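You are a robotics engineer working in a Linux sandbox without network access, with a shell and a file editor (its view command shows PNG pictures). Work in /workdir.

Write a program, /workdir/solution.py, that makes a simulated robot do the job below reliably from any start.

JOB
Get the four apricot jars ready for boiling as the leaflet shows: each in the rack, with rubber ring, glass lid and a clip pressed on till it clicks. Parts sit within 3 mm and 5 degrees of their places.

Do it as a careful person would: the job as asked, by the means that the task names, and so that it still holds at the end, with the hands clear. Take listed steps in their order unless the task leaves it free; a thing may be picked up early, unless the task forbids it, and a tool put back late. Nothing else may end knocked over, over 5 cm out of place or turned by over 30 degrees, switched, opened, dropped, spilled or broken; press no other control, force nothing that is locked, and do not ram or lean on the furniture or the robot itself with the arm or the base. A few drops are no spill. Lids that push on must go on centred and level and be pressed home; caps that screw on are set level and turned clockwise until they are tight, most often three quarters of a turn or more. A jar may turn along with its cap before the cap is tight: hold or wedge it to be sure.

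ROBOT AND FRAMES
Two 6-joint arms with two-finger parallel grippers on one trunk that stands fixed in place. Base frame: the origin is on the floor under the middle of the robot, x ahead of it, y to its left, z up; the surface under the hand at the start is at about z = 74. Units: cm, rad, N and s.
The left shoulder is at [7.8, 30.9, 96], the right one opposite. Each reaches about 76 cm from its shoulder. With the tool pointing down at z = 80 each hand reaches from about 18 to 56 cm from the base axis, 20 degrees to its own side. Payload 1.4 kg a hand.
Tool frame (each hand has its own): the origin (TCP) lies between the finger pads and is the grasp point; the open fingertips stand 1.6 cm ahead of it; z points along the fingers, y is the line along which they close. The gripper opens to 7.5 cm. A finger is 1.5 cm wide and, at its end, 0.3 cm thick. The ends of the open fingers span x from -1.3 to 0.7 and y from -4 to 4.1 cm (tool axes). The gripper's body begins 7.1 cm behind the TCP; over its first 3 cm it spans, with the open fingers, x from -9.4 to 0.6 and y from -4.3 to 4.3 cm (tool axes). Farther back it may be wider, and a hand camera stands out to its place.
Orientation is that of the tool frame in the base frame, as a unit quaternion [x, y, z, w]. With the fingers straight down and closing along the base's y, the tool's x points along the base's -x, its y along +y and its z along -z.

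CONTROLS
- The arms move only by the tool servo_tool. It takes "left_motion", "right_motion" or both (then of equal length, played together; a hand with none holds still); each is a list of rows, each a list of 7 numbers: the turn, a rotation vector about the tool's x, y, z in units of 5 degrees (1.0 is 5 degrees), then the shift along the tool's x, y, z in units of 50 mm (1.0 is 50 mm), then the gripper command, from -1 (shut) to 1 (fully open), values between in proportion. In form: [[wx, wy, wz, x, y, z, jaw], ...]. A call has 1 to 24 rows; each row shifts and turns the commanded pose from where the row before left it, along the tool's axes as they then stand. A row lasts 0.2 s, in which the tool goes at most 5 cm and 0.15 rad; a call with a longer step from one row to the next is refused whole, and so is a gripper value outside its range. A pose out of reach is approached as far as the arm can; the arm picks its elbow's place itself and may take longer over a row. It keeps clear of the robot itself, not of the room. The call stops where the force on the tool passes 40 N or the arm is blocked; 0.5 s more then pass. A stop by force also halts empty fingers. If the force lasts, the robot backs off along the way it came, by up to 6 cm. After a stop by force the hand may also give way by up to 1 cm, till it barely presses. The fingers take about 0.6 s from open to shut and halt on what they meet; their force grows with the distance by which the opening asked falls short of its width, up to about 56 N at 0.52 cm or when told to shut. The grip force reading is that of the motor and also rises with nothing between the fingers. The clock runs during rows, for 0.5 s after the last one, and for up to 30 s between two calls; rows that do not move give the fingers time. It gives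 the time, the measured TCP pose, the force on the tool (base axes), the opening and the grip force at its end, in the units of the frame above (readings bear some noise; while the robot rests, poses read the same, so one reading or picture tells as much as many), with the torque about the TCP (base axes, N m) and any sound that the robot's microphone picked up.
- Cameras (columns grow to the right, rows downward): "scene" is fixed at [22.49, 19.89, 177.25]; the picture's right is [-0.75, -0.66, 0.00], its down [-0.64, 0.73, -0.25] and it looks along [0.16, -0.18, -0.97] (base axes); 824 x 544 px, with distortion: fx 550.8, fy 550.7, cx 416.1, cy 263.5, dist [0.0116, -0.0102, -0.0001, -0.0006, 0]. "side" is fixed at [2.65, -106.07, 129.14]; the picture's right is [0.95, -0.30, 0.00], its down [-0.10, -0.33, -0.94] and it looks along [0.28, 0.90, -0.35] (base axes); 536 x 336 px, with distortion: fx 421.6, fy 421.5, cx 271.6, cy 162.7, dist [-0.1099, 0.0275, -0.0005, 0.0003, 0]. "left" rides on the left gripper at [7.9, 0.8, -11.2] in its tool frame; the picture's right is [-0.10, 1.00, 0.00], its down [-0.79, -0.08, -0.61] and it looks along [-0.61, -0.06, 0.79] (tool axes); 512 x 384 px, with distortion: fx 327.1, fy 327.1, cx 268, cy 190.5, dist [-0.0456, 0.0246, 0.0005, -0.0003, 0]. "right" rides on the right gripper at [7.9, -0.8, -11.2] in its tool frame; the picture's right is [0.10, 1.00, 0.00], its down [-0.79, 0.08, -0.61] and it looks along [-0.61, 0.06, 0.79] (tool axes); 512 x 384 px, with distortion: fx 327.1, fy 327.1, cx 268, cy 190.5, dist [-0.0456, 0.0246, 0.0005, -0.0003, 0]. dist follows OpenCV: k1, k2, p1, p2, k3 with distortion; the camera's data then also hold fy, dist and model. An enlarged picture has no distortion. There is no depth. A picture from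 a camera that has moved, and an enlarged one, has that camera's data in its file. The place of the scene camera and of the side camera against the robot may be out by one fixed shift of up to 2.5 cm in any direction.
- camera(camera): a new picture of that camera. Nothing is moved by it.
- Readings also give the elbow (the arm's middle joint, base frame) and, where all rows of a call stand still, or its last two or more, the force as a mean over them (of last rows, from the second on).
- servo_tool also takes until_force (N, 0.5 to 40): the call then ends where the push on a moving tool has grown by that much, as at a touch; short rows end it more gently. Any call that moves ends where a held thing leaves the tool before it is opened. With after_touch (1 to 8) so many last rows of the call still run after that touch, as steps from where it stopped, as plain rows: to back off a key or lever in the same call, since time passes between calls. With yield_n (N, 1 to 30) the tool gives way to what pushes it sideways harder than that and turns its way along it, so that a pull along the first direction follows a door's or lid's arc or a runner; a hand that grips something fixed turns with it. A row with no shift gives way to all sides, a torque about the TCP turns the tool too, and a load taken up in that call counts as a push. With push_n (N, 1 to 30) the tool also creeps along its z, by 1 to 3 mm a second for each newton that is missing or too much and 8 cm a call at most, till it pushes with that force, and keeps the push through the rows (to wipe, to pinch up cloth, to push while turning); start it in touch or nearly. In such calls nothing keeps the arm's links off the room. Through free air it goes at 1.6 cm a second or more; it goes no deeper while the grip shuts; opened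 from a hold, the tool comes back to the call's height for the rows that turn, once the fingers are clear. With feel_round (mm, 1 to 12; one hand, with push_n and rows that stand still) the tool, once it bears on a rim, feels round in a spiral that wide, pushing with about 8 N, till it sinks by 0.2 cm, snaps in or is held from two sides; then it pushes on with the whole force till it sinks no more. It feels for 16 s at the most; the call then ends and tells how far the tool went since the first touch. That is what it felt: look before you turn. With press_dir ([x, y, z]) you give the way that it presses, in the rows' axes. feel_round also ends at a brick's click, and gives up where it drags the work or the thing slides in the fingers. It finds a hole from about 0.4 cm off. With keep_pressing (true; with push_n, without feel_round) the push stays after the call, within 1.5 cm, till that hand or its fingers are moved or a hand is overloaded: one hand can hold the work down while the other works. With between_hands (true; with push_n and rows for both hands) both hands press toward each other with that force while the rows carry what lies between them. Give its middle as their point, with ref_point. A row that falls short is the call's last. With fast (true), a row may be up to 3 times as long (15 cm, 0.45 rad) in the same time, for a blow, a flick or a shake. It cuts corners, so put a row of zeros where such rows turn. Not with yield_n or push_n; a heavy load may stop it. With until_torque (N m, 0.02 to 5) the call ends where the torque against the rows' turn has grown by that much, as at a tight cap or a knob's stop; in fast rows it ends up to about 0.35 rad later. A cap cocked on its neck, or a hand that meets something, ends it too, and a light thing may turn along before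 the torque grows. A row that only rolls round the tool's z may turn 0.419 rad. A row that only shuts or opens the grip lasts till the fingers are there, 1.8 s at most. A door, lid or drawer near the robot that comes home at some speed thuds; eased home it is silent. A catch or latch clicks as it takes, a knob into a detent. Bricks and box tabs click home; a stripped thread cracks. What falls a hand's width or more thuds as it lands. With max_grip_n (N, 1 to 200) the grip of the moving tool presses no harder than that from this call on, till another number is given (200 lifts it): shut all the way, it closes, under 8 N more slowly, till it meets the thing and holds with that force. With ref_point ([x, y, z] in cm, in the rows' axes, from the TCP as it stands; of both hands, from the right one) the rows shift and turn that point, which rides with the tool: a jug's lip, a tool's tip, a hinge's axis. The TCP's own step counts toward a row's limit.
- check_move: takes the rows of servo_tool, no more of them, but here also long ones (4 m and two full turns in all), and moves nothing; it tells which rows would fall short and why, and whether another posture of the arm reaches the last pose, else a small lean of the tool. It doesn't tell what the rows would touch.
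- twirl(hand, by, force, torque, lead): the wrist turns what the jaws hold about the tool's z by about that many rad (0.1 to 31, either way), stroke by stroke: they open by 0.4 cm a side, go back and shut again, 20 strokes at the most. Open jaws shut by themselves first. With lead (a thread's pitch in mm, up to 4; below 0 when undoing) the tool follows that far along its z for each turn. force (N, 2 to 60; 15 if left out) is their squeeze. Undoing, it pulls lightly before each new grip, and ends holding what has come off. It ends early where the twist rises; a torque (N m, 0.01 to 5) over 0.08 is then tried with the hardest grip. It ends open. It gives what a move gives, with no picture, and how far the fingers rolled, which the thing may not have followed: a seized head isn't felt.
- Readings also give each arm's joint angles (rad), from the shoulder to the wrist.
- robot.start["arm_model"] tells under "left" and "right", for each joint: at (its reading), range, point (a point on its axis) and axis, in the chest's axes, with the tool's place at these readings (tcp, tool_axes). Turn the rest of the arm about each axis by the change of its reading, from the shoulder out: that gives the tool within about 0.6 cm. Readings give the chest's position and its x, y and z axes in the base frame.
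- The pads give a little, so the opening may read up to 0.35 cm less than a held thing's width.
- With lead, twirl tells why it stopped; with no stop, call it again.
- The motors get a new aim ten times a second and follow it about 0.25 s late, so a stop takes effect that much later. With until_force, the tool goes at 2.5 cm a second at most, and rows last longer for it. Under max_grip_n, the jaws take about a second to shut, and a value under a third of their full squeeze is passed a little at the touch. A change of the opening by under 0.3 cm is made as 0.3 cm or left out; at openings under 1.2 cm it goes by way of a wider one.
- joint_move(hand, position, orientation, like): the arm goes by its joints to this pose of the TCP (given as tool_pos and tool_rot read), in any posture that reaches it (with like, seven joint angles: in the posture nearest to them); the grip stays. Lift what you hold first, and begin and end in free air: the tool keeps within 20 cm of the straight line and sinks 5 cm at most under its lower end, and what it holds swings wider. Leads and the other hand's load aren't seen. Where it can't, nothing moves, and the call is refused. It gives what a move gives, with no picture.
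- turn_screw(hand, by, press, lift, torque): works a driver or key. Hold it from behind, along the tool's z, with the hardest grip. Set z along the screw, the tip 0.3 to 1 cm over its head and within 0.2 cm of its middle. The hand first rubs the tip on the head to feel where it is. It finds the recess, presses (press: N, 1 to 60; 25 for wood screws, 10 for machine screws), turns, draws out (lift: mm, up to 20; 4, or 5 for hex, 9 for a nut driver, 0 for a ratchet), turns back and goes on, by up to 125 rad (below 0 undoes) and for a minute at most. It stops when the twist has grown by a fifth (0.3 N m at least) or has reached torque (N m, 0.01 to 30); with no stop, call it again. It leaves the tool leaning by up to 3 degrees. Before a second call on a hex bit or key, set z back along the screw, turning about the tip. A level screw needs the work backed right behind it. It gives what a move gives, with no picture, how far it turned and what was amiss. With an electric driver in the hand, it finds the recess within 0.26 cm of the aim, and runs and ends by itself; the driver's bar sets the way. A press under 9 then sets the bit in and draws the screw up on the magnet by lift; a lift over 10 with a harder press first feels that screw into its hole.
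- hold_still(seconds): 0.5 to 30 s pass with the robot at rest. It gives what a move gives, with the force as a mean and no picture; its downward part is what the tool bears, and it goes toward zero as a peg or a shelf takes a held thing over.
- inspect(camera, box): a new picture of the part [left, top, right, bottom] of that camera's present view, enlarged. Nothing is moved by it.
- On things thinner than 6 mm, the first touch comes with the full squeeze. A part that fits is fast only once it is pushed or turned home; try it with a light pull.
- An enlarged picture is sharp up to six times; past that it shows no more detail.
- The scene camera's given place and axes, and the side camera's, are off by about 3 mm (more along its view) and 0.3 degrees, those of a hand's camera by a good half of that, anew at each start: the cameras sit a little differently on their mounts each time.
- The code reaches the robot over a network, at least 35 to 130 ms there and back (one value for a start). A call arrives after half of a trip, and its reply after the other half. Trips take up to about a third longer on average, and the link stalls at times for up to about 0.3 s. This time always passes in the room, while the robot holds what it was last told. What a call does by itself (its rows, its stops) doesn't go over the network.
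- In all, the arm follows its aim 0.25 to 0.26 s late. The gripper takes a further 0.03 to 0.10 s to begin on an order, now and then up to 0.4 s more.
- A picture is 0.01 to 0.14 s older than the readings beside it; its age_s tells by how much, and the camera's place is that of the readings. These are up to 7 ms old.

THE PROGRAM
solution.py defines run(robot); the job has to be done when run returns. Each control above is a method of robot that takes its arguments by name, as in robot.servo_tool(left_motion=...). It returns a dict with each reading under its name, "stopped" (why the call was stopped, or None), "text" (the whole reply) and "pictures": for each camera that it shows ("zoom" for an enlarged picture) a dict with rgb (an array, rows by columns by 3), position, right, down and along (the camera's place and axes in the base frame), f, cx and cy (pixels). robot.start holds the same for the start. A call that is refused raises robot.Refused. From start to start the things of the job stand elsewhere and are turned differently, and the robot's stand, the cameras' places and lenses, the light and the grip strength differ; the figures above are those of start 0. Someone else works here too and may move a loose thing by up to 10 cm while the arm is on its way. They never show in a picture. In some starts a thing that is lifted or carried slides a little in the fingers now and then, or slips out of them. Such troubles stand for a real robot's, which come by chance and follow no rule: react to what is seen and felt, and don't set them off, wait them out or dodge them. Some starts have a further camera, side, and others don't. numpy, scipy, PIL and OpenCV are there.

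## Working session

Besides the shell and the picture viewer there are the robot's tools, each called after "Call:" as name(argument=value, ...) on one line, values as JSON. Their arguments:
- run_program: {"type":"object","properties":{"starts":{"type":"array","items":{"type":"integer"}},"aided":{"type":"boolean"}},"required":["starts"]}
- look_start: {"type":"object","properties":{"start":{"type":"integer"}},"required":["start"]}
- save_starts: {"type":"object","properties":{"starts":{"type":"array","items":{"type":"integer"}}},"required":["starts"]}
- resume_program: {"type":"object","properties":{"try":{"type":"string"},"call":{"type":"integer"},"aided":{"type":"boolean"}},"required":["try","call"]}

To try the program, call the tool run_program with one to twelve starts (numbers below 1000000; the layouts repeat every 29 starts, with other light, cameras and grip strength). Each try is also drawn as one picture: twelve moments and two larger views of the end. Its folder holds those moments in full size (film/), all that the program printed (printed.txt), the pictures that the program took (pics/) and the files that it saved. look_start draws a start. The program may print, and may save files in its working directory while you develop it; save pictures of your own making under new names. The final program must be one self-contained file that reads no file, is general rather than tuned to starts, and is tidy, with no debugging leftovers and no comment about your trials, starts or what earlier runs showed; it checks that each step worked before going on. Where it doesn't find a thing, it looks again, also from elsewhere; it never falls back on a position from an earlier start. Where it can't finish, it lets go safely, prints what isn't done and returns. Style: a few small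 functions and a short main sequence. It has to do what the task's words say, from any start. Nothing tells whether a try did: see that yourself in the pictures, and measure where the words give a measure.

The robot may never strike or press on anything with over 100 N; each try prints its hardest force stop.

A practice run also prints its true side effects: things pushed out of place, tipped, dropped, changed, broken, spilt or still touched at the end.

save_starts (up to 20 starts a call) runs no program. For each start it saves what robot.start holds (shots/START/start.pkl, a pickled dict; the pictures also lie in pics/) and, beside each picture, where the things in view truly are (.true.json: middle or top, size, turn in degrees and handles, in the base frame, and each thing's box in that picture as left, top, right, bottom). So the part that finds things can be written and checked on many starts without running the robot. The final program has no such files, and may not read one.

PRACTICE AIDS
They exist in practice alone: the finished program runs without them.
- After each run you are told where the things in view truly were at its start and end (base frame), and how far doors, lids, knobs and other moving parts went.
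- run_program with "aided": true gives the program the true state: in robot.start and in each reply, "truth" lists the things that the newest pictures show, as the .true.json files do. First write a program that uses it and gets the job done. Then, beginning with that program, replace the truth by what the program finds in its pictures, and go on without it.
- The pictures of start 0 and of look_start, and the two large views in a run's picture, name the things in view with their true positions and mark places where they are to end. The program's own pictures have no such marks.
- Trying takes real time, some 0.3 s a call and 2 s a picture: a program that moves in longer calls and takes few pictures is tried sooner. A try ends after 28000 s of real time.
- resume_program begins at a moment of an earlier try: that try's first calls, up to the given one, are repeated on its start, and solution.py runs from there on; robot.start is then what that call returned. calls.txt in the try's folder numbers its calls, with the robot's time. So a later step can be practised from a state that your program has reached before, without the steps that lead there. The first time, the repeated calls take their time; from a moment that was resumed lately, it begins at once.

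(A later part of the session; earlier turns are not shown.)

```bash
cd /workdir && cat src/p7_plan.py src/p9_main.py
```

```text
# ---------------------------------------------------------------- choosing grips and ways

# A grip: the tool's pose in the thing's frame, the point between the pads that counts, the opening
# for the approach, the squeeze, and the openings at which the thing is held properly.
Grip = collections.namedtuple("Grip", "T pad opening force widths")
Move = collections.namedtuple("Move", "rating arm thing grip goals goal")
HOVER = 6.0
YAWS = np.arange(0, 360, 15) * DEG
LEANS = np.arange(0.05, 0.86, 0.1)
PARK = {"left": aim(1.5, 0.3, (10, 60, 100)), "right": aim(-0.6, 0.25, (26, -43, 99))}
OUT_OF_SIGHT = aim(2.1, 0.3, (-10, 61, 100))
MEETING_PLACES = list(itertools.product((33, 39), (-9, -1, 7), (93, 99)))
BACK_OUT = shift(-Z * 7)
FINGER_LOWS = np.r_[FINGER, [(-7, 0, -6)]]


def grip_at(frame, pad, opening, force, widths):
    return Grip(frame @ shift(-np.array(pad, float)), np.array(pad, float), opening, force, widths)


def clip_by_legs(frame):
    return grip_at(shift(-Z * 0.9) @ frame, (0, 0, 0.75), OPEN, 45, (6.0, 6.9))


def grips(room, thing, handover=False):
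    """Groups of grips; those of one group leave the same choice of poses for setting the thing down."""
    kind = thing.kind
    if kind == "jar":
        leans = np.outer([1, -1], [0.6, 0.75, 0.9, 1.05, 1.57, 1.9, 2.2]).ravel() if lying(thing) else np.arange(0.05, 1.4, 0.1)
        height = 4.4 if lying(thing) else 6.6
        return [[grip_at(aim(yaw, lean, Z * height), (0, 0, 0), OPEN, 40, (5.1, 6.0)) for yaw in YAWS] for lean in leans]
    if kind == "lid":
        return [[grip_at(aim(yaw, lean), (0.2, 0, 1.2), OPEN, 20, (5.3, 6.0)) for yaw in YAWS]
                for lean in np.r_[-0.45:0.7:0.1, 0.7:1.1:0.03]]
    if kind == "ring":
        mat = min(room.mats, key=lambda mat: norm(mat[0][:3, 3] - thing.middle))[0] if room.mats else np.eye(4)
        yaws = heading(mat[:3, 0] @ thing.T[:3, :3]) + np.add.outer(np.arange(4) * 90, [0, -12, 12]).ravel() * DEG
        return [[grip_at(aim(yaw, lean) @ shift(Y * side * 2.67), (0.1, 0, 1.2), 1.1, 15, (0.2, 0.8)) for yaw in yaws]
                for lean in LEANS[1:] for side in (1, -1)]
    upward = turn(-X * np.round(np.arctan2(*thing.T[2, 1:3]) / (np.pi / 2)) * np.pi / 2)
    pinches = [grip_at(upward @ aim(yaw, 0, Z * 0.3) @ turn(X * roll) @ turn(-Y * lean), (0.05, 0, 1.0), 2.3, 25, (0.05, 1.1))
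               for yaw in (0, np.pi) for lean in np.r_[-0.55:0.8:0.1] for roll in (0, 0.2, -0.2, 0.4, -0.4) if lying(thing)]
    if handover:
        return [[grip for grip in pinches if grip.T[2, 1] > 0 and grip.T[0, 2] * grip.T[0, 0] < -0.1]]
    spans = [clip_by_legs(upward @ aim(yaw, lean)) for yaw in (np.pi / 2, -np.pi / 2) for lean in np.r_[-0.45:1.0:0.1]]
    return [[grip] for grip in pinches + spans]


def astride(grip):
    """For a ring: the tool's pose with the open fingers on either side of it, nearer the one opposite the grip."""
    return grip.T @ shift(Y * inv(grip.T)[1, 3] * (1 - 0.5 / 2.67))


def ease(room, arm, T, opening, obstacles):
    """How comfortably the hand stands at T; minus infinity if it cannot."""
    u = arm.solve(T, 0.05)
    if u is None:
        return -np.inf
    tips = apply(T, np.concatenate([(FINGER_LOWS + Y * opening / 2) * [1, side, 1] for side in (1, -1)]))
    fingers, body = clearance(T, opening, obstacles)
    height = (tips[:, 2] - room.floor(tips)).min()
    if fingers < 0.25 or body < 0.8 or height < -0.55:
        return -np.inf
    margin = np.minimum(u - LOWEST, HIGHEST - u).min()
    return (1.5 * min(fingers, 1.2) + 0.5 * min(body, 3) + 2 * min(height, 0.1) + 4 * min(margin, 0.35)
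            - 0.3 * abs(u[4]) - 0.2 * abs(u[5]) + room.unease * RANDOM.standard_normal())


def best(options, rate):
    """The highest rating and the option that has it."""
    return max(((rate(option), option) for option in options), key=lambda rated: rated[0], default=(-np.inf, None))


def best_goal(room, arm, thing, held, opening, goals):
    """The best of the goals for a thing whose pose in the tool's frame is held."""
    obstacles = room.obstacles(thing, *room.beneath(goals[0][:3, 3]))
    return best(goals, lambda goal: ease(room, arm, goal @ inv(held), opening, obstacles))


def plan_move(room, arm, thing, goals):
    """The best way for one arm to take a thing to one of the goals (None: to the other hand)."""
    obstacles, moves = room.obstacles(thing, *room.beneath(thing.middle)), []

    def rate(grip):
        rating = ease(room, arm, thing.T @ grip.T, grip.opening, obstacles) - 1.5 * abs(np.arcsin(-grip.T[2, 0]) - 0.35) * (thing.kind != "clip")
        if thing.kind == "clip" and lying(thing):
            rating -= 4 * abs(grip.T[2, 2]) + abs(grip.T[1, 0] + 0.25)
        return min(rating, ease(room, arm, thing.T @ astride(grip), OPEN, obstacles)) if thing.kind == "ring" else rating

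    for group in grips(room, thing, handover=goals is None):
        rating, grip = best(group, rate)
        if rating > -np.inf:
            end, goal = (0, None) if goals is None else best_goal(room, arm, thing, inv(grip.T), grip.opening, goals)
            moves.append(Move(rating + end, arm, thing, grip, goals, goal))
    rating, move = best(moves, lambda move: move.rating)
    return move if rating > -np.inf else None


def best_move(room, moves):
    return best(filter(None, moves), lambda move: move.rating + (move.arm is room.left))[1]


def turned(T, kind):
    """The poses that are as good as T for that kind of thing."""
    return [T @ turn(Z * yaw) for yaw in ((0, np.pi) if kind == "clip" else YAWS)]


def plan_direct(room, thing, holder):
    """The move that ends in the holder, for a clip on its side by way of both hands."""
    if thing.kind == "clip" and lying(thing):
        return plan_move(room, room.right, thing, None)
    seats = turned(room.seat(thing.kind, holder), thing.kind)
    return best_move(room, [plan_move(room, arm, thing, seats) for arm in (room.left, room.right)])


def free_spots(room, thing, near):
    """Flat, empty places between the mats' outer edges, the nearest first."""
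    corners = [apply(frame, CUBE * np.r_[half, 0]) for frame, half in room.mats] + [apply(room.rack, circle(11, 0))]
    hull, taken = cv2.convexHull(np.float32(np.concatenate(corners)[:, :2])), cKDTree(np.concatenate([room.obstacles(thing)] + room.pegs)[:, :2])
    radius, spots = 5.0 if thing.kind == "jar" else 4.0, []
    for spot in sorted(np.mgrid[20:66:1.5, -40:56:1.5, 0:1].reshape(3, -1).T, key=lambda spot: norm(spot[:2] - near)):
        if (cv2.pointPolygonTest(hull, spot[:2].tolist(), True) > 2 and taken.query(spot[:2])[0] > radius + 1.5
                and all(norm(spot - other) > 5 for other in spots)):
            heights = room.floor(spot + circle(radius, 0, 16))
            if np.ptp(heights) == 0 and heights[0] != PLATE:
                spots.append(spot)
                yield spot + Z * heights[0]


def stagings(room, thing, spot):
    """Sets of resting poses at a spot from which the thing is easier to take, the most useful first."""
    kind, ahead = thing.kind, heading(spot - (room.left if thing.kind == "jar" else room.right).base)
    if kind != "clip":
        sets = [[rot(Z * yaw) for yaw in YAWS]]
        if kind == "lid":
            sets.append([rot(Z * yaw) @ thing.T[:3, :3] for yaw in YAWS])
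        if kind == "jar" and lying(thing):
            sets.append([rot(Z * (ahead + way)) @ rot(X * np.pi / 2) @ rot(Z * yaw) for way in (0, np.pi) for yaw in YAWS])
    elif lying(thing):
        sets = [[rot(Z * (ahead + yaw * DEG)) @ rot(X * np.pi / 2) @ rot(Z * flip) for yaw in yaws for flip in (0, np.pi)]
                for yaws in ((180, 160, 200), (135, 225), (110, 250), (80, 280))]
    else:
        rolls = np.array([80, 68, 58]) if thing.tilt < 1 else np.array([100, 112, 122])
        sets = [[rot(Z * yaw) @ rot(X * way * roll * DEG) for yaw in YAWS for way in (1, -1)] for roll in rolls]
    return [[resting(kind, R, spot) for R in turns] for turns in sets]


def settled(kind, T):
    """How a thing comes to rest when let go at T: a clip that leans far enough falls on its side."""
    if kind == "lid":
        return resting(kind, np.eye(3), Thing(kind, T).foot)
    if kind != "clip" or not lying(Thing(kind, T)):
        return T
    back = unit(T[:3, 2] * [1, 1, 0])
    return resting(kind, np.c_[np.cross(Z, back), Z, back], Thing(kind, T).foot)


def plan_detour(room, thing, holder):
    """A move to a free spot, if possible to one from which the thing can go straight to the holder."""
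    arms = (room.left, room.right)[::1 if thing.kind in ("jar", "ring") else -1]
    near = {"jar": (42, 30), "ring": (42, 30), "lid": (37, 0), "clip": (38, -22)}[thing.kind]
    moves, start = [], thing.T
    for arm, spot in itertools.product(arms, list(itertools.islice(free_spots(room, thing, near), 5))):
        move = next(filter(None, (plan_move(room, arm, thing, goals) for goals in stagings(room, thing, spot))), None)
        if move:
            thing.T = settled(thing.kind, move.goal)
            onward, thing.T = plan_direct(room, thing, holder), start
            if onward:
                return move
            moves.append(move)
    return moves[0] if moves else None


def plan(room, kind, holder):
    """The next move towards getting a thing of that kind into the holder; None if none can be taken."""
    things = room.loose(kind)
    stray = [thing for thing in things if room.beneath(thing.middle) or norm((thing.middle - room.rack[:3, 3])[:2]) < 11]
    for choice in (stray, things):
        move = best_move(room, [plan_direct(room, thing, holder) for thing in choice])
        move = move or next(filter(None, (plan_detour(room, thing, holder) for thing in choice)), None)
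        if move:
            return move
    return None


def plan_take(room, holder):
    """The left hand's grip for the clip in the right hand, and its goals: the seat, or else a stand for the right hand."""
    clip, hand = room.right.load, apply(shift(Z * 100) @ inv(room.right.load.T), HAND_SHAPE)
    stands = ([resting("clip", rot(Z * yaw * DEG), spot) for yaw in (75, 90, 105, 255, 270, 285)] for spot in free_spots(room, clip, (38, -2)))
    for goals in itertools.chain([turned(room.seat("clip", holder), "clip")], itertools.islice(stands, 5)):
        rating, grip = best([clip_by_legs(aim(np.pi / 2, lean)) for lean in LEANS], lambda grip: (
            best_goal(room, room.left, clip, inv(grip.T), OPEN, goals)[0] + 1.5 * grip.T[2, 0]
            + 3 * min(*clearance(shift(Z * 100) @ grip.T, OPEN, hand), 1)))
        if rating > -np.inf:
            return grip, goals
    raise Trouble("the left hand has no place for a clip")


def plan_meeting(room, grip):
    """A pose in which the right hand holds its clip level, so that the left hand can come down on it with that grip."""
    clip, obstacles = room.right.load, room.obstacles()

    def rate(T):
        if room.right.solve(T, 0.1) is None:
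            return -np.inf
        take, higher, hover = [shift(Z * up) @ T @ clip.T @ grip.T for up in (0, 3, HOVER)]
        eases = [ease(room, room.right, T, 1, obstacles), *[ease(room, room.left, U, OPEN, obstacles) for U in (take, hover)],
                 2 + 0.4 * clearance(T @ BACK_OUT, 4, obstacles)[1]]
        return min(eases) + min(*clearance(higher, OPEN, apply(T, HAND_SHAPE)), 2) - 1.5 * take[2, 2]

    rating, T = best([pose(rot(Z * yaw) @ rot(X * tilt * DEG), place) @ inv(clip.T)
                      for place in MEETING_PLACES for yaw in YAWS for tilt in range(0, 61, 15)], rate)
    if rating == -np.inf:
        raise Trouble("the clip cannot be handed over")
    return T


def raised(arm, T, height):
    """A pose within reach at that height, above T or a little nearer to the shoulder."""
    inward = unit((arm.base - T[:3, 3]) * [1, 1, 0])
    for back, tip in ((0, 0), (3, 0), (0, 0.2), (6, 0), (0, 0.4), (10, 0), (15, 0), (6, 0.4)):
        via = pose(rot(np.cross(Z, inward) * tip) @ T[:3, :3], T[:3, 3] + Z * (height - T[2, 3]) + inward * back)
        if arm.solve(via, 0.03) is not None:
            return [via]
    return []


def leeway(arm, T, obstacles):
    """Least distance from the hand at T and its load to the obstacles (a tree of points)."""
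    load = obstacles.query(apply(T, arm.load.points), distance_upper_bound=4)[0].min() if arm.load else np.inf
    return min(*clearance(T, arm.width, obstacles.data), load)


def straight_ways(arm, goal):
    """Paths to a pose: the direct one, and others that go up first and come down last."""
    for height in (0, 86, 91, 96, 101, 106):
        vias = [via for T in (arm.T, goal) if T[2, 3] < height - 1 for via in raised(arm, T, height)]
        if vias or not height:
            yield arm.path(vias + [goal])


def roundabout_ways(arm, goal):
    """Paths to a pose by way of raised postures that are picked at random."""
    up, down = [raised(arm, T, 92) if T[2, 3] < 91 else [] for T in (arm.T, goal)]
    middle = (arm.u + arm.path([goal])[-1]) / 2
    for u in np.clip(middle + RANDOM.normal(0, 0.4, (80, 6)), LOWEST + 0.2, HIGHEST - 0.2):
        via = arm.model(u, arm.slack, arm.error)
        if 92 < via[2, 3] < 110 and via[2, 2] < 0.1:
            with contextlib.suppress(Trouble):
                yield arm.path(up + [via] + down + [goal])


def travel(room, arm, goal):
    """Go to a pose by a way that keeps the hand and its load clear of everything."""
    if norm(arm.T - goal) < 0.01:
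        return
    arm.resync()
    obstacles = cKDTree(np.r_[room.obstacles(), apply(arm.other.T, HAND_SHAPE)])

    def rate(path):
        gaps = np.array([leeway(arm, arm.model(u, arm.slack, arm.error), obstacles)
                         for a, b in zip([arm.u] + path, path) for u in ((a + b) / 2, b)])
        clear = gaps.min() >= min(0.6, gaps[0], gaps[-1]) - 0.3
        return -(np.maximum(3 - gaps, 0) ** 3).sum() - 0.1 * len(path) if clear else -np.inf

    rating, path = best(straight_ways(arm, goal), rate)
    if rating == -np.inf:
        rating, path = best(roundabout_ways(arm, goal), rate)
    if rating == -np.inf:
        raise Trouble("the %s hand has no clear way" % arm.side)
    if arm.follow(path) or norm(arm.miss(goal)) > 3:
        raise Trouble("the %s hand was held up on its way" % arm.side)


# ---------------------------------------------------------------- the job

PATIENCE = 24


def open_steps(room):
    """What is left to do, in the leaflet's order; the far holders come first."""
    far = np.zeros(len(HOLDERS)) if room.rack is None else norm(apply(room.rack, HOLDERS) - room.left.base, axis=1)
    return [(kind, holder) for level, kind in enumerate(KINDS) for holder in np.argsort(-far).tolist()
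            if len(room.stack(holder)) <= level]


def get_ready(room):
    """With the hands empty and parked, find the things; get to know the arms if that is not done yet."""
    clear_hands(room)
    room.left.go(OUT_OF_SIGHT)
    room.survey()
    park(room, room.left)
    for arm in (room.left, room.right):
        if len(arm.sightings) < 4:
            calibrate(room, arm)
    look_around(room)


def run(robot):
    room, ready, tries = Room(robot), False, collections.Counter()
    while open_steps(room) and tries[open_steps(room)[0]] < PATIENCE:
        step = open_steps(room)[0]
        room.unease = 0.04 * min(tries[step], 10)
        tries[step] += 1
        try:
            if ready:
                advance(room, *step)
            else:
                get_ready(room)
            ready = True
        except (Trouble, robot.Refused) as trouble:
            print(trouble)
            ready = False
    with contextlib.suppress(Trouble, robot.Refused):
        clear_hands(room)
    print("not done:", open_steps(room)) if open_steps(room) else print("all four jars are ready")
```

```bash
cd /workdir && cat src/p6_survey.py src/p4_room.py
```

```text
# ---------------------------------------------------------------- the survey of the table

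KINDS = ("jar", "ring", "lid", "clip")
SURE = 0.22
LIKELY = {"jar": 0.33, "ring": 0.3, "lid": 0.27, "clip": 0.23}
MAP_MIDDLE, MAP_HALF, MAP_DENSITY = np.array([49.0, 7.0]), np.array([33.0, 57.0]), 6
FOOTPRINT = {"jar": (0, 2.4), "ring": (2.3, 2.9), "lid": (0, 2.8), "clip": (0, 3.0)}
MID_HEIGHT = {"jar": MAT + 4.2, "ring": MAT + 1.15, "lid": MAT + 0.5, "clip": MAT + 0.5}


def table_map(view, z):
    return view.plan(shift((*MAP_MIDDLE, z)), MAP_HALF, MAP_DENSITY)


def to_cells(points):
    return np.int32((np.reshape(points, (-1, 3))[:, :2] - MAP_MIDDLE + MAP_HALF) * MAP_DENSITY)


def from_cell(cell, z):
    return np.r_[np.array(cell) / MAP_DENSITY + MAP_MIDDLE - MAP_HALF, z]


def disc(radius):
    return cv2.getStructuringElement(cv2.MORPH_ELLIPSE, (2 * int(radius * MAP_DENSITY) + 1,) * 2)


def blank(image, points, radii):
    for cell, radius in zip(to_cells(points).tolist(), np.broadcast_to(radii, len(points))):
        cv2.circle(image, cell, int(radius * MAP_DENSITY), 0, -1)
    return image


def white_of(view, rack):
    """The colour cast of a camera, read off the steel rack."""
    plate = view.plan(rack, 8, 4).reshape(-1, 3).astype(float)
    logs = np.log(plate[(plate.max(1) > 40) & (plate.max(1) < 245)] + 8)
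    return np.median(logs - logs.mean(1, keepdims=True), 0) if len(logs) else np.zeros(3)


def find_mats(view):
    """Frames and half sizes of the blue mats."""
    blue = np.uint8(tint(table_map(view, MAT), "mat", view.white) > 0.5)
    for step, radius in ((cv2.MORPH_OPEN, 0.4), (cv2.MORPH_CLOSE, 3.0)):
        blue = cv2.morphologyEx(blue, step, disc(radius))
    boxes = [cv2.minAreaRect(patch) for patch in cv2.findContours(blue, cv2.RETR_EXTERNAL, cv2.CHAIN_APPROX_SIMPLE)[0]
             if cv2.contourArea(patch) > 150 * MAP_DENSITY ** 2]
    return [(pose(rot(Z * angle * DEG), from_cell(middle, MAT)), np.array(size) / MAP_DENSITY / 2) for middle, size, angle in boxes]


def find_leaflet(view, rack):
    """Points on the leaflet, which leans back from the nearest long straight edge beyond the rack."""
    half, density, lines = np.array([11.0, 42.0]), 4, []
    for yaw in np.arange(-16, 17) * DEG:
        frame = pose(rot(Z * yaw), (rack[0, 3] + 22, rack[1, 3], TABLE))
        grey = np.log(np.float32(view.plan(frame, half, density)).mean(2) + 8)
        step = cv2.dilate(np.abs(cv2.blur(cv2.Sobel(grey, cv2.CV_32F, 1, 0), (1, 5))), np.ones((1, 2)))
        cover = cv2.blur(ramp(step, 0.1, 0.25), (1, 40 * density), borderType=cv2.BORDER_CONSTANT)
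        _, score, _, place = cv2.minMaxLoc(cover - np.float32(0.015 * np.arange(cover.shape[1]) / density))
        lines.append((score, frame @ shift(np.r_[np.array(place) / density - half, 0])))
    foot = max(lines, key=lambda line: line[0])[1]
    return apply(foot, [(0.45 * z, y, z) for z in np.arange(0, 30, 1.8) for y in np.arange(-22, 23, 1.8)])


def fence(mats):
    """Points that keep the hands from whatever stands beyond the two ends of the table."""
    ends = [y for frame, half in mats for y in apply(frame, CUBE * np.r_[half, 0])[:, 1]]
    ends = (min(ends) - 20, max(ends) + 20) if len(mats) == 2 else ()
    return np.reshape(list(itertools.product(range(43, 80, 3), ends, range(78, 110, 3))), (-1, 3))


def table_top(rgb, white):
    """Which cells of a map show the pale table or something on it."""
    logs = np.log(cv2.GaussianBlur(np.float32(rgb), (0, 0), 1) + 8)
    change = logs - np.median(logs[logs.mean(2) >= np.median(logs[rgb.any(2)].mean(1))], 0)
    pale = (change.mean(2) > -0.55) & (np.ptp(change, axis=2) < 0.22) | (tint(rgb, "mat", white) > 0.5)
    patches = cv2.connectedComponents(cv2.morphologyEx(np.uint8(pale), cv2.MORPH_OPEN, disc(0.8)))[1]
    sizes = np.bincount(patches[patches > 0], minlength=1)
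    top = np.pad(np.uint8(sizes[patches] > 0.2 * sizes.max()), 40)
    return cv2.erode(cv2.morphologyEx(top, cv2.MORPH_CLOSE, disc(5.0)), disc(0.6))[40:-40, 40:-40]


def hints(view, kind):
    """How much each cell of the map speaks for that kind of thing: its colour, or for a clip its corners."""
    rgb = table_map(view, MID_HEIGHT[kind])
    if kind != "clip":
        return np.float32(tint(rgb, kind, view.white) * table_top(rgb, view.white))
    grey = cv2.GaussianBlur(np.log(np.float32(rgb).mean(2) + 20), (0, 0), 0.7)
    return np.clip(np.sqrt(np.abs(cv2.cornerMinEigenVal(grey, 7))), 0, 0.06) * table_top(rgb, view.white)


def likeliest(view, kind, hint, known, doubted):
    """The place that looks most like that kind of thing, apart from where known points show and doubted places."""
    eye, z = view.T[:3, 3], MID_HEIGHT[kind]
    known = known[known[:, 2] < eye[2] - 5]
    growth = (z - eye[2]) / (known[:, 2] - eye[2])
    blank(hint, eye + (known - eye) * growth[:, None], 1.3 * np.maximum(growth - 0.1, 1))
    reach = np.hypot(*np.mgrid[-20:21, -20:21]) / MAP_DENSITY
    evidence = cv2.filter2D(hint, -1, np.float32((reach >= FOOTPRINT[kind][0]) & (reach <= FOOTPRINT[kind][1])))
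    return from_cell(cv2.minMaxLoc(blank(evidence, doubted, 2.5))[3], z)


class SceneCamera:
    """The fixed camera. The room's frame is its own, set to the height at which the rack stands."""

    def __init__(self, robot):
        self.robot, self.lift, self.white, self.wide = robot, 0.0, np.zeros(3), None

    def look(self, points=None):
        """A picture, enlarged on the given points."""
        if points is None:
            view = self.wide = View(self.robot.camera(camera="scene")["pictures"]["scene"])
        else:
            view = View(self.robot.inspect(camera="scene", box=self.wide.box(points))["pictures"]["zoom"])
        view.T, view.white = shift(Z * self.lift) @ view.given, self.white
        return view


class Room:
    """What is known of the table and the things on it."""

    def __init__(self, robot):
        self.scene, self.left, self.right = SceneCamera(robot), Arm(robot, "left"), Arm(robot, "right")
        self.left.other, self.right.other = self.right, self.left
        self.rack, self.things, self.mats, self.pegs, self.fixtures = None, [], [], [], np.zeros((0, 3))
        self.failures, self.mirages, self.touched, self.unease = [], [], set(), 0.0

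    def floor(self, points):
        """Height of whatever lies flat under the points."""
        heights = np.full(np.shape(points)[:-1], TABLE)
        for frame, half in self.mats:
            heights[(np.abs((points - frame[:3, 3]) @ frame[:3, :2]) < half).all(-1)] = MAT
        heights[norm((points - self.rack[:3, 3])[..., :2], axis=-1) < 11.3] = PLATE
        return heights

    def obstacles(self, *but):
        return np.concatenate([TRUNK + self.left.error[17:20], self.fixtures, apply(self.rack, RACK_SHAPE)]
                              + [thing.points for thing in self.things if thing not in but])

    def stack(self, holder):
        return [thing for thing in self.things if thing.holder == holder]

    def due(self, holder):
        """The kind of thing that comes next in a holder; None when it is complete."""
        return (*KINDS, None)[len(self.stack(holder))]

    def beneath(self, point):
        """The seated things right under a point."""
        return [thing for thing in self.things if thing.holder is not None and norm((thing.middle - point)[:2]) < 4.5]

    def loose(self, kind):
        return [thing for thing in self.things if thing.kind == kind and thing.holder is None]

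    def missing(self, kind):
        return len(HOLDERS) - sum(thing.kind == kind for thing in self.things)

    def seat(self, kind, holder):
        """Where that kind of thing belongs in a holder: on the axis of the jar, if that is there."""
        T, stack = self.rack @ shift(HOLDERS[holder] + Z * SEAT[kind]), self.stack(holder)
        return pose(T[:3, :3], np.r_[stack[0].T[:2, 3], T[2, 3]]) if stack else T

    def settle(self, thing, holder):
        """Note that a thing sits in its seat."""
        thing.T, thing.holder = self.seat(thing.kind, holder), holder
        self.touched.discard(holder)

    def doubt(self, holder):
        """Note that the top part in a holder may have come loose."""
        for thing in self.stack(holder)[-1:]:
            thing.holder = None
            self.touched.add(holder)

    def distrust(self, thing):
        """Note that a thing may be an illusion, if it showed only faintly or has been missed there before."""
        if thing.score < 0.3 or any(clash(thing, other) for other in self.failures):
            self.mirages.append(thing)
        self.failures.append(thing)

    def find_rack(self):
        wide = self.scene.look()
        for middle in (rough_rack(wide), None if self.rack is None else self.rack[:3, 3]):
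            rack = None if middle is None else fit_rack(self.scene.look(middle + CUBE * [13, 13, 1]), middle)
            if rack is not None:
                break
        else:
            raise Trouble("the rack is not in sight")
        if self.rack is None:
            self.scene.lift, self.scene.white = PLATE - rack[2, 3], white_of(wide, rack)
            self.rack = shift(Z * self.scene.lift) @ rack
            self.scene.look()
            return
        rack = pose(rack[:3, :3], wide.at_height(wide.project(rack[:3, 3]), PLATE)[0])
        rack = rack if rack[:3, 0] @ self.rack[:3, 0] > 0 else rack @ turn(Z * np.pi)
        for thing in self.things:
            thing.T = rack @ inv(self.rack) @ thing.T
        self.rack = rack

    def identify(self, camera, kinds, spot):
        """Note the thing of one of these kinds that rests about there; tells whether the camera shows a new one."""
        view = camera.look(spot + Z * 2.5 + CUBE * [6.5, 6.5, 2.5])
        thing = likeliest_of(search(view, kind, [resting(kind, R, spot + Z * (kind == "ring")) for R in rests(kind)],
                                    2.5, ON_THE_TOP) for kind in kinds)
        if thing.score < LIKELY[thing.kind] or any(clash(thing, other) for other in self.things + self.mirages):
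            return False
        self.things.append(right_way_round(view, thing) if thing.kind == "jar" and lying(thing) else thing)
        return True

    def find(self, camera, wide, kinds, tries):
        """Look closely at the likeliest places in a whole picture, till all things of these kinds are known."""
        hint, doubted = hints(wide, kinds[-1]), []
        hands = [apply(arm.T, HAND_SHAPE) for arm in (self.left, self.right)]
        busy = [apply(self.rack, 1.1 * DISC)] + self.pegs if "clip" in kinds else []
        while any(map(self.missing, kinds)) and len(doubted) < tries:
            place = likeliest(wide, kinds[-1], hint, np.concatenate([self.obstacles()] + hands + busy), doubted)
            if not self.identify(camera, list(filter(self.missing, kinds)), np.r_[place[:2], self.floor(place)]):
                doubted.append(place)

    def scan(self, camera, wide, tries):
        """Search a whole picture for the missing things. The rings that are found first show where their pegs stand."""
        for kinds in (["ring"], ["jar"], ["lid"], KINDS):
            if any(map(self.missing, kinds)):
                self.find(camera, wide, kinds, tries * (1 + ("clip" in kinds)))
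            for ring in self.loose("ring"):
                if len(self.pegs) < len(HOLDERS) and all(norm(peg.mean(0) - ring.middle) > 4 for peg in self.pegs):
                    self.pegs.append(ring.points)

    def survey(self):
        """Find the rack, the mats, the leaflet and the loose things anew. The arms have to be parked."""
        former = [thing for thing in self.things if thing.holder is None and not self.beneath(thing.middle)]
        self.things = [thing for thing in self.things if thing.holder is not None]
        self.find_rack()
        if not self.mats:
            self.mats = find_mats(self.scene.wide)
            self.fixtures = np.r_[find_leaflet(self.scene.wide, self.rack), fence(self.mats)]
        for holder in self.touched:
            kind = self.due(holder)
            self.identify(self.scene, [kind], Thing(kind, self.seat(kind, holder)).foot - Z * (kind == "ring"))
        for thing in former:
            if self.missing(thing.kind):
                self.identify(self.scene, [thing.kind], np.r_[thing.middle[:2], self.floor(thing.middle)])
        self.scan(self.scene, self.scene.wide, 3)


# ---------------------------------------------------------------- the things and the room they leave

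def circle(radius, z, count=48):
    angles = np.arange(count) * 2 * np.pi / count
    return np.c_[radius * np.cos(angles), radius * np.sin(angles), np.full(count, z)]


def polyline(corners, step):
    """Middles and spans of short pieces of a line through the corners."""
    points, spans = [], []
    for a, b in zip(corners, corners[1:]):
        count = max(1, round(norm(b - a) / step))
        points += [a + (b - a) * (k + 0.5) / count for k in range(count)]
        spans += [(b - a) / count] * count
    return np.array(points), np.array(spans)


# A jar's origin is at its foot, a ring's and a lid's in the middle, a clip's where it bears on the lid.
# A clip's x runs from leg to leg and its y across the strip.
RIM, JAR_TOP, RING_HOLE, PEG, STRIP = 2.9, 8.4, 2.35, 2.07, 0.8
CLIP = np.array([(0.61, 0, 0), (1.42, 0, 0.75), (2.44, 0, 0.75), (3.15, 0, 0.16), (3.15, 0, -1.8), (3.01, 0, -2.11),
                 (3.29, 0, -2.47)])
CLIP = np.r_[CLIP[::-1] * [-1, 1, 1], CLIP]
FINGER = np.array([(0.65, 0.9, -1.59), (0.65, 0.75, -1.19), (0.65, 0.25, 1.52), (0.65, -0.03, 1.4), (-0.48, 0, 1.54), (-2.11, 0.03, -0.28)])
FINGERS = [(FINGER + Y * OPEN / 2) * [1, side, 1] for side in (1, -1)]
SHAPE = {
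    "fingers": np.concatenate(FINGERS),
    "jar": np.concatenate([circle(RIM, z, 20) for z in np.linspace(0, 7.5, 7)] + [circle(r, JAR_TOP, 16) for r in (1.2, 2.3)]),
    "ring": np.r_[circle(RIM, 0.15, 24), circle(RIM, -0.15, 24), circle(1.3, 0, 8)],
    "lid": np.r_[circle(RIM, 0.6, 24), circle(RIM, -0.6, 24), circle(1.5, 0.6, 12)],
    "clip": np.concatenate([polyline(CLIP + Y * y, 0.6)[0] for y in (-STRIP, STRIP)]),
}
SEAT = {"jar": 0.0, "ring": 7.65, "lid": 8.4, "clip": 9.1}
RACK_SHAPE = np.concatenate([circle(3.4, 3.0, 20) + holder for holder in HOLDERS] + [
    polyline(np.array([(x, -3, 4.0), (x, 3, 4.0)]), 0.7)[0] for x in (-11.8, 11.8)])
TRUNK = np.array([(x, y, z) for y in np.arange(-43, 44, 2.0)
                  for x, z in [(16.8, z) for z in (78, 81, 84)] + [(x, 86.8) for x in (16.8, 14, 11, 8)]])
TRUNK = np.concatenate([TRUNK] + [circle(6.0, z, 16) + (7.8, y, 0) for y in (-30.9, 30.9) for z in np.arange(89, 105, 2.5)])
# Boxes (low and high corner) round the hand, mirrored in y; those of the fingers count from their inner faces.
FINGER_BOXES = np.array([[(-1.2, 0, 0), (0.7, 0.5, 1.57)], [(-2.6, 0, -1.5), (0.8, 0.8, 0)],
                         [(-4.3, 0, -3.5), (0.8, 1.6, -1.5)], [(-7, 0, -7), (0.8, 2.3, -3.5)]])
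BODY_BOXES = np.array([[(-9.4, 0, -10), (0.8, 4.8, -7)], [(-8, 0, -14), (-0.8, 3.6, -10)],
                       [(-13, 0, -26), (3, 8, -14)], [(0, 0, -13), (9.6, 2.3, -9.8)]])
HAND_SHAPE = np.concatenate([np.mgrid[tuple(slice(a, b, 1j * (int((b - a) / 2.5) + 2)) for a, b in box.T)].reshape(3, -1).T * [1, side, 1]
                             for box in np.r_[FINGER_BOXES, BODY_BOXES] for side in (1, -1)])
CUBE = np.array(list(itertools.product((-1, 1), repeat=3)))


class Thing:
    def __init__(self, kind, T, score=0.0, colour=1.0):
        self.kind, self.T, self.score, self.colour, self.holder = kind, T, score, colour, None

    @property
    def points(self):
        return apply(self.T, SHAPE[self.kind])

    @property
    def middle(self):
        return self.points.mean(0)

    @property
    def foot(self):
        return np.r_[self.middle[:2], self.points[:, 2].min()]

    @property
    def tilt(self):
        return np.arccos(np.clip(self.T[2, 2], -1, 1))


def lying(thing):
    return 45 * DEG < thing.tilt < 135 * DEG


def clash(thing, other):
    """Whether two things would have to share their room, so that one of them is an illusion."""
    apart = thing.middle - other.middle
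    if other.holder is not None and thing.kind != other.kind and apart[2] > -1 and thing.colour > 0.06:
        return False
    return norm(apart[:2]) < 1.5 + sum(part.kind != "clip" for part in (thing, other))


def clearance(T, opening, obstacles):
    """Least distance from the fingers and from the rest of the hand at T to the obstacle points."""
    near = (obstacles - T[:3, 3]) @ T[:3, :3]
    near = near[norm(near - [-2, 0, -10], axis=1) < 24]
    near[:, 1] = np.abs(near[:, 1])
    boxes = np.r_[FINGER_BOXES + Y * opening / 2, BODY_BOXES]
    outside = np.maximum(boxes[:, :1] - near, near - boxes[:, 1:])
    gaps = (norm(np.maximum(outside, 0), axis=2) + np.minimum(outside.max(2), 0)).min(1, initial=9)
    up = T[2, :3]
    lowest = T[2, 3] + np.minimum(BODY_BOXES[:, 0] * up, BODY_BOXES[:, 1] * up)[:, [0, 2]].sum(1) - BODY_BOXES[:, 1, 1] * abs(up[1])
    return gaps[:4].min(), min(gaps[4:].min(), lowest.min() - MAT + 0.4)
```

```bash
cd /workdir && cat src/p1_geom.py | sed -n 1,131p | grep -n "def aim" -A6; grep -c "blocked" runs/0[3-5]*/log.txt | grep -v ":0"; grep -n "blocked" runs/050_start68/log.txt | head -20; ls runs/050_start68 runs/050_start68/cp | head -60; sed -n 1,200p dev/harness.py | head -120
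```

```text
74:def aim(yaw, lean, p=(0, 0, 0)):
75-    """Tool pose with the fingers down, leant forward (camera lower) towards the heading yaw."""
76-    return pose(rot(Z * yaw) @ rot(Y * (np.pi - lean)), p)
77-
78-
79-# ---------------------------------------------------------------- pictures
80-
runs/037_start7/log.txt:1
runs/038_start7/log.txt:1
runs/039_start2/log.txt:1
runs/043_start15/log.txt:1
runs/043_start19/log.txt:1
runs/043_start4/log.txt:6
runs/043_start9/log.txt:6
runs/046_start4/log.txt:3
runs/049_start66/log.txt:1
runs/050_start68/log.txt:18
runs/050_start95/log.txt:1
615: 633    STOP stopped in row 3 (right hand): the arm was blocked; the commanded pose is now the measured one
638: 654    STOP stopped in row 3 (right hand): the arm was blocked; the commanded pose is now the measured one
660: 674    STOP stopped in row 3 (right hand): the arm was blocked; the commanded pose is now the measured one
682: 694    STOP stopped in row 3 (right hand): the arm was blocked; the commanded pose is now the measured one
754: 765    STOP stopped in row 3 (right hand): the arm was blocked; the commanded pose is now the measured one
781: 790    STOP stopped in row 3 (right hand): the arm was blocked; the commanded pose is now the measured one
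802: 809    STOP stopped in row 3 (right hand): the arm was blocked; the commanded pose is now the measured one
893: 896    STOP stopped in row 3 (right hand): the arm was blocked; the commanded pose is now the measured one
919: 920    STOP stopped in row 3 (right hand): the arm was blocked; the commanded pose is now the measured one
942: 941    STOP stopped in row 3 (right hand): the arm was blocked; the commanded pose is now the measured one
963: 960    STOP stopped in row 3 (right hand): the arm was blocked; the commanded pose is now the measured one
1059:1061    STOP stopped in row 3 (right hand): the arm was blocked; the commanded pose is now the measured one
1083:1083    STOP stopped in row 3 (right hand): the arm was blocked; the commanded pose is now the measured one
1104:1102    STOP stopped in row 3 (right hand): the arm was blocked; the commanded pose is now the measured one
1130:1126    STOP stopped in row 3 (right hand): the arm was blocked; the commanded pose is now the measured one
1246:1248    STOP stopped in row 3 (right hand): the arm was blocked; the commanded pose is now the measured one
1336:1340    STOP stopped in row 3 (left hand): the arm was blocked; the commanded pose is now the measured one
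1361:1362    STOP stopped in row 3 (left hand): the arm was blocked; the commanded pose is now the measured one
runs/050_start68:
calls.txt
cp
dump
film
film.png
log.txt
ov
pics
printed.txt
solution.py

runs/050_start68/cp:
1027.pkl
1033.pkl
1160.pkl
1207.pkl
121.pkl
1252.pkl
1279.pkl
1366.pkl
1397.pkl
144.pkl
1459.pkl
1465.pkl
1487.pkl
172.pkl
209.pkl
225.pkl
261.pkl
278.pkl
312.pkl
342.pkl
371.pkl
397.pkl
422.pkl
455.pkl
498.pkl
503.pkl
540.pkl
543.pkl
592.pkl
64.pkl
715.pkl
836.pkl
91.pkl
982.pkl
import lib, traceback, copy
from lib import *
G=lib.__dict__
class S: pass
st=S(); st.n=0; st.truth=[]; st.t=0; st.cp=0; st.room=None; st.off=np.zeros(3); st.t0=time.time(); st.pics=True
def log(*a):
    with open('log.txt','a') as f: print('%4d'%st.n,*a,file=f)
class Count:
    def __init__(s,r): s.r=r; s.start=r.start; s.Refused=r.Refused
    def __getattr__(s,k):
        f=getattr(s.r,k)
        def g(**kw):
            out=f(**kw); st.n+=1; st.t=out.get('t',st.t)
            if out.get('truth') and out.get('pictures'): st.truth=out['truth']
            for l in out.get('text','').split('\n'):
                if l.startswith('heard'): log('   SOUND',l)
                elif k=='servo_tool' and l.strip() and not l.startswith(('t:','left_','right_','chest')) and 'stopped in' not in l and 'joints allow' not in l and 'stops so far' not in l: log('   TEXT',l[:260])
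            if out.get('stopped'): log('   STOP',out['stopped'])
            return out
        return g
def bbc(th): return apply(th.T,{'jar':Z*4.2,'clip':-Z*0.87}.get(th.kind,0*Z))
def true_near(kind,p):
    L=[t for t in st.truth if t['name'].split()[-1]==kind]
    t=min(L,key=lambda t:norm(np.array(t['centre'])+st.off-p),default=None)
    return None if t is None or norm(np.array(t['centre'])+st.off-p)>3 else dict(t,p=np.array(t['centre'])+st.off)
def hook(name,after=None,before=None,owner=None):
    f=getattr(owner,name) if owner else G[name]
    def g(*a,**k):
        if before: before(*a,**k)
        r=f(*a,**k)
        if after: after(r,*a,**k)
        return r
    if owner: setattr(owner,name,g)
    else: G[name]=g
st.hist=[]
def after_search(th,view,kind,*a,**k): st.last=(view,th); st.hist=st.hist[-12:]+[st.last]
hook('search',after_search)
def overlay(tag):
    view,th=st.last; im=np.ascontiguousarray(view.rgb[...,::-1]); p,_=outline(th.kind,apply(inv(th.T),view.T[:3,3]))
    for q in view.project(apply(th.T,p)): cv2.circle(im,tuple(int(c) for c in np.clip(q,-999,2999)*8),7,(0,255,0),-1,cv2.LINE_AA,3)
    os.makedirs('ov',exist_ok=True); cv2.imwrite('ov/%04d_%s.jpg'%(st.n,tag),im)
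def after_locate(r,arm,kind,T,*a,**k):
    th=st.last[1]; t=true_near(kind,bbc(th)); who=sys._getframe(2).f_code.co_name; who=sys._getframe(3).f_code.co_name if who in ('g','expect') else who
    log('  see %-10s %-4s s%.2f'%(who,kind,th.score),'d',th.T[:3,3]-T[:3,3],'r%.0f tilt %.1f'%(norm(rotvec(inv(T)@th.T))/DEG,th.tilt/DEG),*(('err',bbc(th)-t['p'],'T',t['tilt']) if t else ()),'' if r else 'NONE')
    overlay(who+'_'+kind); dump(who+'_'+kind,st.last[0],guess=T,found=th.T,tool=arm.T)
hook('locate',after_locate)
st.fits=[]; st.nf=10
def after_fit(r,view,*a,**k): st.fits=st.fits+[(view,r)] if len(st.fits)<st.nf else st.fits
hook('fit',after_fit)
def dump(tag,view,**k):
    os.makedirs('dump',exist_ok=True); pickle.dump(dict(pic=view.picture,T=view.T,white=view.white,truth=st.truth,off=st.off,**k),open('dump/%04d_%s.pkl'%(st.n,tag),'wb'))
_cl=G['check_load']
def check_load(arm):
    old=arm.load.T.copy(); st.fits=[]; st.nf=14 if arm.load.kind=="ring" else 10
    try: _cl(arm)
    finally:
        k=max(range(st.nf),key=lambda k:st.fits[k][1].score+0.03*(k==0)); st.last=(st.fits[k][0],Thing(arm.load.kind,arm.T@arm.load.T,st.fits[k][1].score)); th=st.last[1]; t=true_near(th.kind,bbc(th)); new=inv(arm.T)@th.T
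        log('  load %s #%d s%.2f (%.2f) w%.2f'%(th.kind,k,th.score,st.fits[0][1].score,arm.width),'d',apply(new,SHAPE[th.kind].mean(0))-apply(old,SHAPE[th.kind].mean(0)),'r',(rotvec(new@inv(old))/DEG).round(0),'tilt %.1f'%(th.tilt/DEG),*(('err',bbc(th)-t['p'],'T',t['tilt']) if t else ())); overlay('load_'+th.kind); dump('load_'+th.kind,st.last[0],tool=arm.T,old=old,found=th.T)
G['check_load']=check_load
_tr=G['travel']
def travel(room,arm,goal):
    try: _tr(room,arm,goal)
    except Trouble as e: log('  TRAVEL',e,'goal',goal[:3,3],arm.solve(goal,-0.04),'at',arm.T[:3,3],arm.u); raise
G['travel']=travel
def after_identify(r,room,cam,kinds,spot):
    st.last=max([h for h in st.hist if h[0] is st.hist[-1][0]],key=lambda l:l[1].score); th=st.last[1]; kind=th.kind; t=true_near(kind,bbc(th))
    if not r or th.score<0.3 or (t and (norm(bbc(th)-t['p'])>1.3 or abs(t['tilt']-th.tilt/DEG)>15)): log('  id',kind,r,'s%.2f'%th.score,th.middle,'tilt %.0f'%(th.tilt/DEG),*(('err',bbc(th)-t['p'],t['tilt']) if t else ())); overlay('id_'+kind)
hook('identify',after_identify,owner=Room)
def after_rack(r,room):
    t=[t for t in st.truth if 'rack' in t['name']]
    if t and not st.off.any(): st.off=np.r_[room.rack[:2,3]-t[0]['centre'][:2],0]
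    log('rack',room.rack[:3,3],'%.1f'%(heading(room.rack[:3,0])/DEG),st.off)
hook('find_rack',after_rack,owner=Room)
hook('scan',lambda r,room,cam,*a: cam is room.scene or log('SCAN',cam.side,cam.T[:3,3].round(0),[(k,len(room.loose(k)),room.missing(k)) for k in KINDS]),owner=Room)
hook('survey',lambda r,room: log('SURVEY',[(k,len(room.loose(k)),room.missing(k)) for k in KINDS]),owner=Room)
def before_learn(arm,C,W): st.inn=((C@inv(arm.mount))[:3,3]-arm.T[:3,3],rotvec(inv(arm.T)@C@inv(arm.mount))/DEG)
hook('learn',lambda r,arm,C,W: log('  cal',arm.side,arm.T[:3,3].round(0),*st.inn,'fit',np.array([norm(arm.misfit(s,arm.error)) for s in arm.sightings]).round(1)),before_learn,owner=Arm)
hook('find_fingers',lambda r,arm: log('fingers',arm.side,'%.2f'%st.last[1].score,(inv(arm.T)@st.last[1].T)[:3,3]))
def lean_of(T): return 'yaw %.0f lean %.0f'%(heading(T[:3,1])/DEG-90,np.arccos(-T[2,2])/DEG)
hook('plan',lambda m,room,kind,holder: log('PLAN none',kind) if m is None else log('PLAN',kind,holder,m.arm.side,m.thing.middle.round(1),'tilt %.0f'%(m.thing.tilt/DEG),lean_of(m.thing.T@m.grip.T),'r%.1f'%m.rating,*(() if m.goal is None else ('to',m.goal[:3,3].round(1),lean_of(m.goal@m.grip.T))),'t %.0f cpu %.0f'%(st.t,time.process_time())))
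hook('plan_meeting',lambda r,room,grip: log('  handover',r[:3,3],lean_of(r),'take lean %.2f'%-grip.T[2,0]))
hook('lower',lambda r,arm,T,point,gate: log('  lowered miss',arm.miss(T,point),(rotvec(T@inv(arm.T))/DEG).round(1),'F',arm.reply[arm.side+'_contact_force']))
hook('slip_over',lambda r,arm,T: log('  slip',r,arm.miss(T,arm.load.T[:3,3]),(rotvec(T@inv(arm.T))/DEG).round(1),'F',arm.reply[arm.side+'_contact_force']))
hook('take_hold',lambda r,room,arm,thing,grip: log('  hold',arm.side,arm.width,'miss',arm.miss(thing.T@grip.T,grip.pad)))
hook('true_seat',lambda r,room,arm,kind,holder: log('  seat d',r-room.seat(kind,holder)[:3,3]))
def after_bear(r,arm,start,point,forces): log('    bear %.0f'%forces[0],apply(forward(arm.u,arm.base),point)-apply(forward(start,arm.base),point),arm.reply[arm.side+'_contact_force'])
hook('bear',after_bear,owner=Arm)
_take=G['take_hold']
def take_hold(room,arm,thing,grip):
    j=Arm.jaws
    def jaws(s,w,*a,**k):
        if w: 
            log('  MISSED width',s.width,'F',s.reply[s.side+'_contact_force']); st.n-=1; v=arm.look(); os.makedirs('ov',exist_ok=True); save('ov/%04d_missed.jpg'%st.n,v.rgb); st.n+=1
        j(s,w,*a,**k)
    Arm.jaws=jaws
    try: _take(room,arm,thing,grip)
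    finally: Arm.jaws=j
G['take_hold']=take_hold
def after_install(r,room,arm,holder):
    if room.things[-1].holder is None: return log('  ASKEW',room.things[-1].kind)
    th=room.stack(holder)[-1]; t=true_near(th.kind,bbc(th)); j=true_near('jar',room.seat('jar',holder)[:3,3]+Z*4.2)
    if t: log('  DONE',th.kind,'true off',t['p']-bbc(th) if th.kind=='jar' or not j else t['p']-j['p'],'tilt',t['tilt'],'yaw',t['yaw'] if th.kind=='clip' else '')
hook('install',after_install)
def checkpoint(room,*a):
    r=room.scene.robot; objs=(room.scene,room.left,room.right)
    for o in objs: o.robot=None
    c=copy.deepcopy(room)
    for o in objs: o.robot=r
    for o in (c.scene,c.left,c.right): o.wide.rgb=o.wide.rgb[...,:0]; o.wide.picture=dict(o.wide.picture,rgb=o.wide.rgb); o.wide.cache={}
    os.makedirs('cp',exist_ok=True); pickle.dump((c,st.off),open('cp/%d.pkl'%st.n,'wb'))
hook('advance',before=checkpoint)
st.troubles=0
def _print(*a):
    log('TROUBLE/PRINT',*a); st.troubles+=1
    if st.troubles>st.most: log('END t %.0f cpu %.0f wall %.0f'%(st.t,time.process_time(),time.time()-st.t0)); raise Enough
class Enough(BaseException): pass
G['print']=_print
def run(robot,resume=None,limit=None,most=3,trace=True,moves=None,fresh=False):
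    st.trace=trace
    if moves:
```

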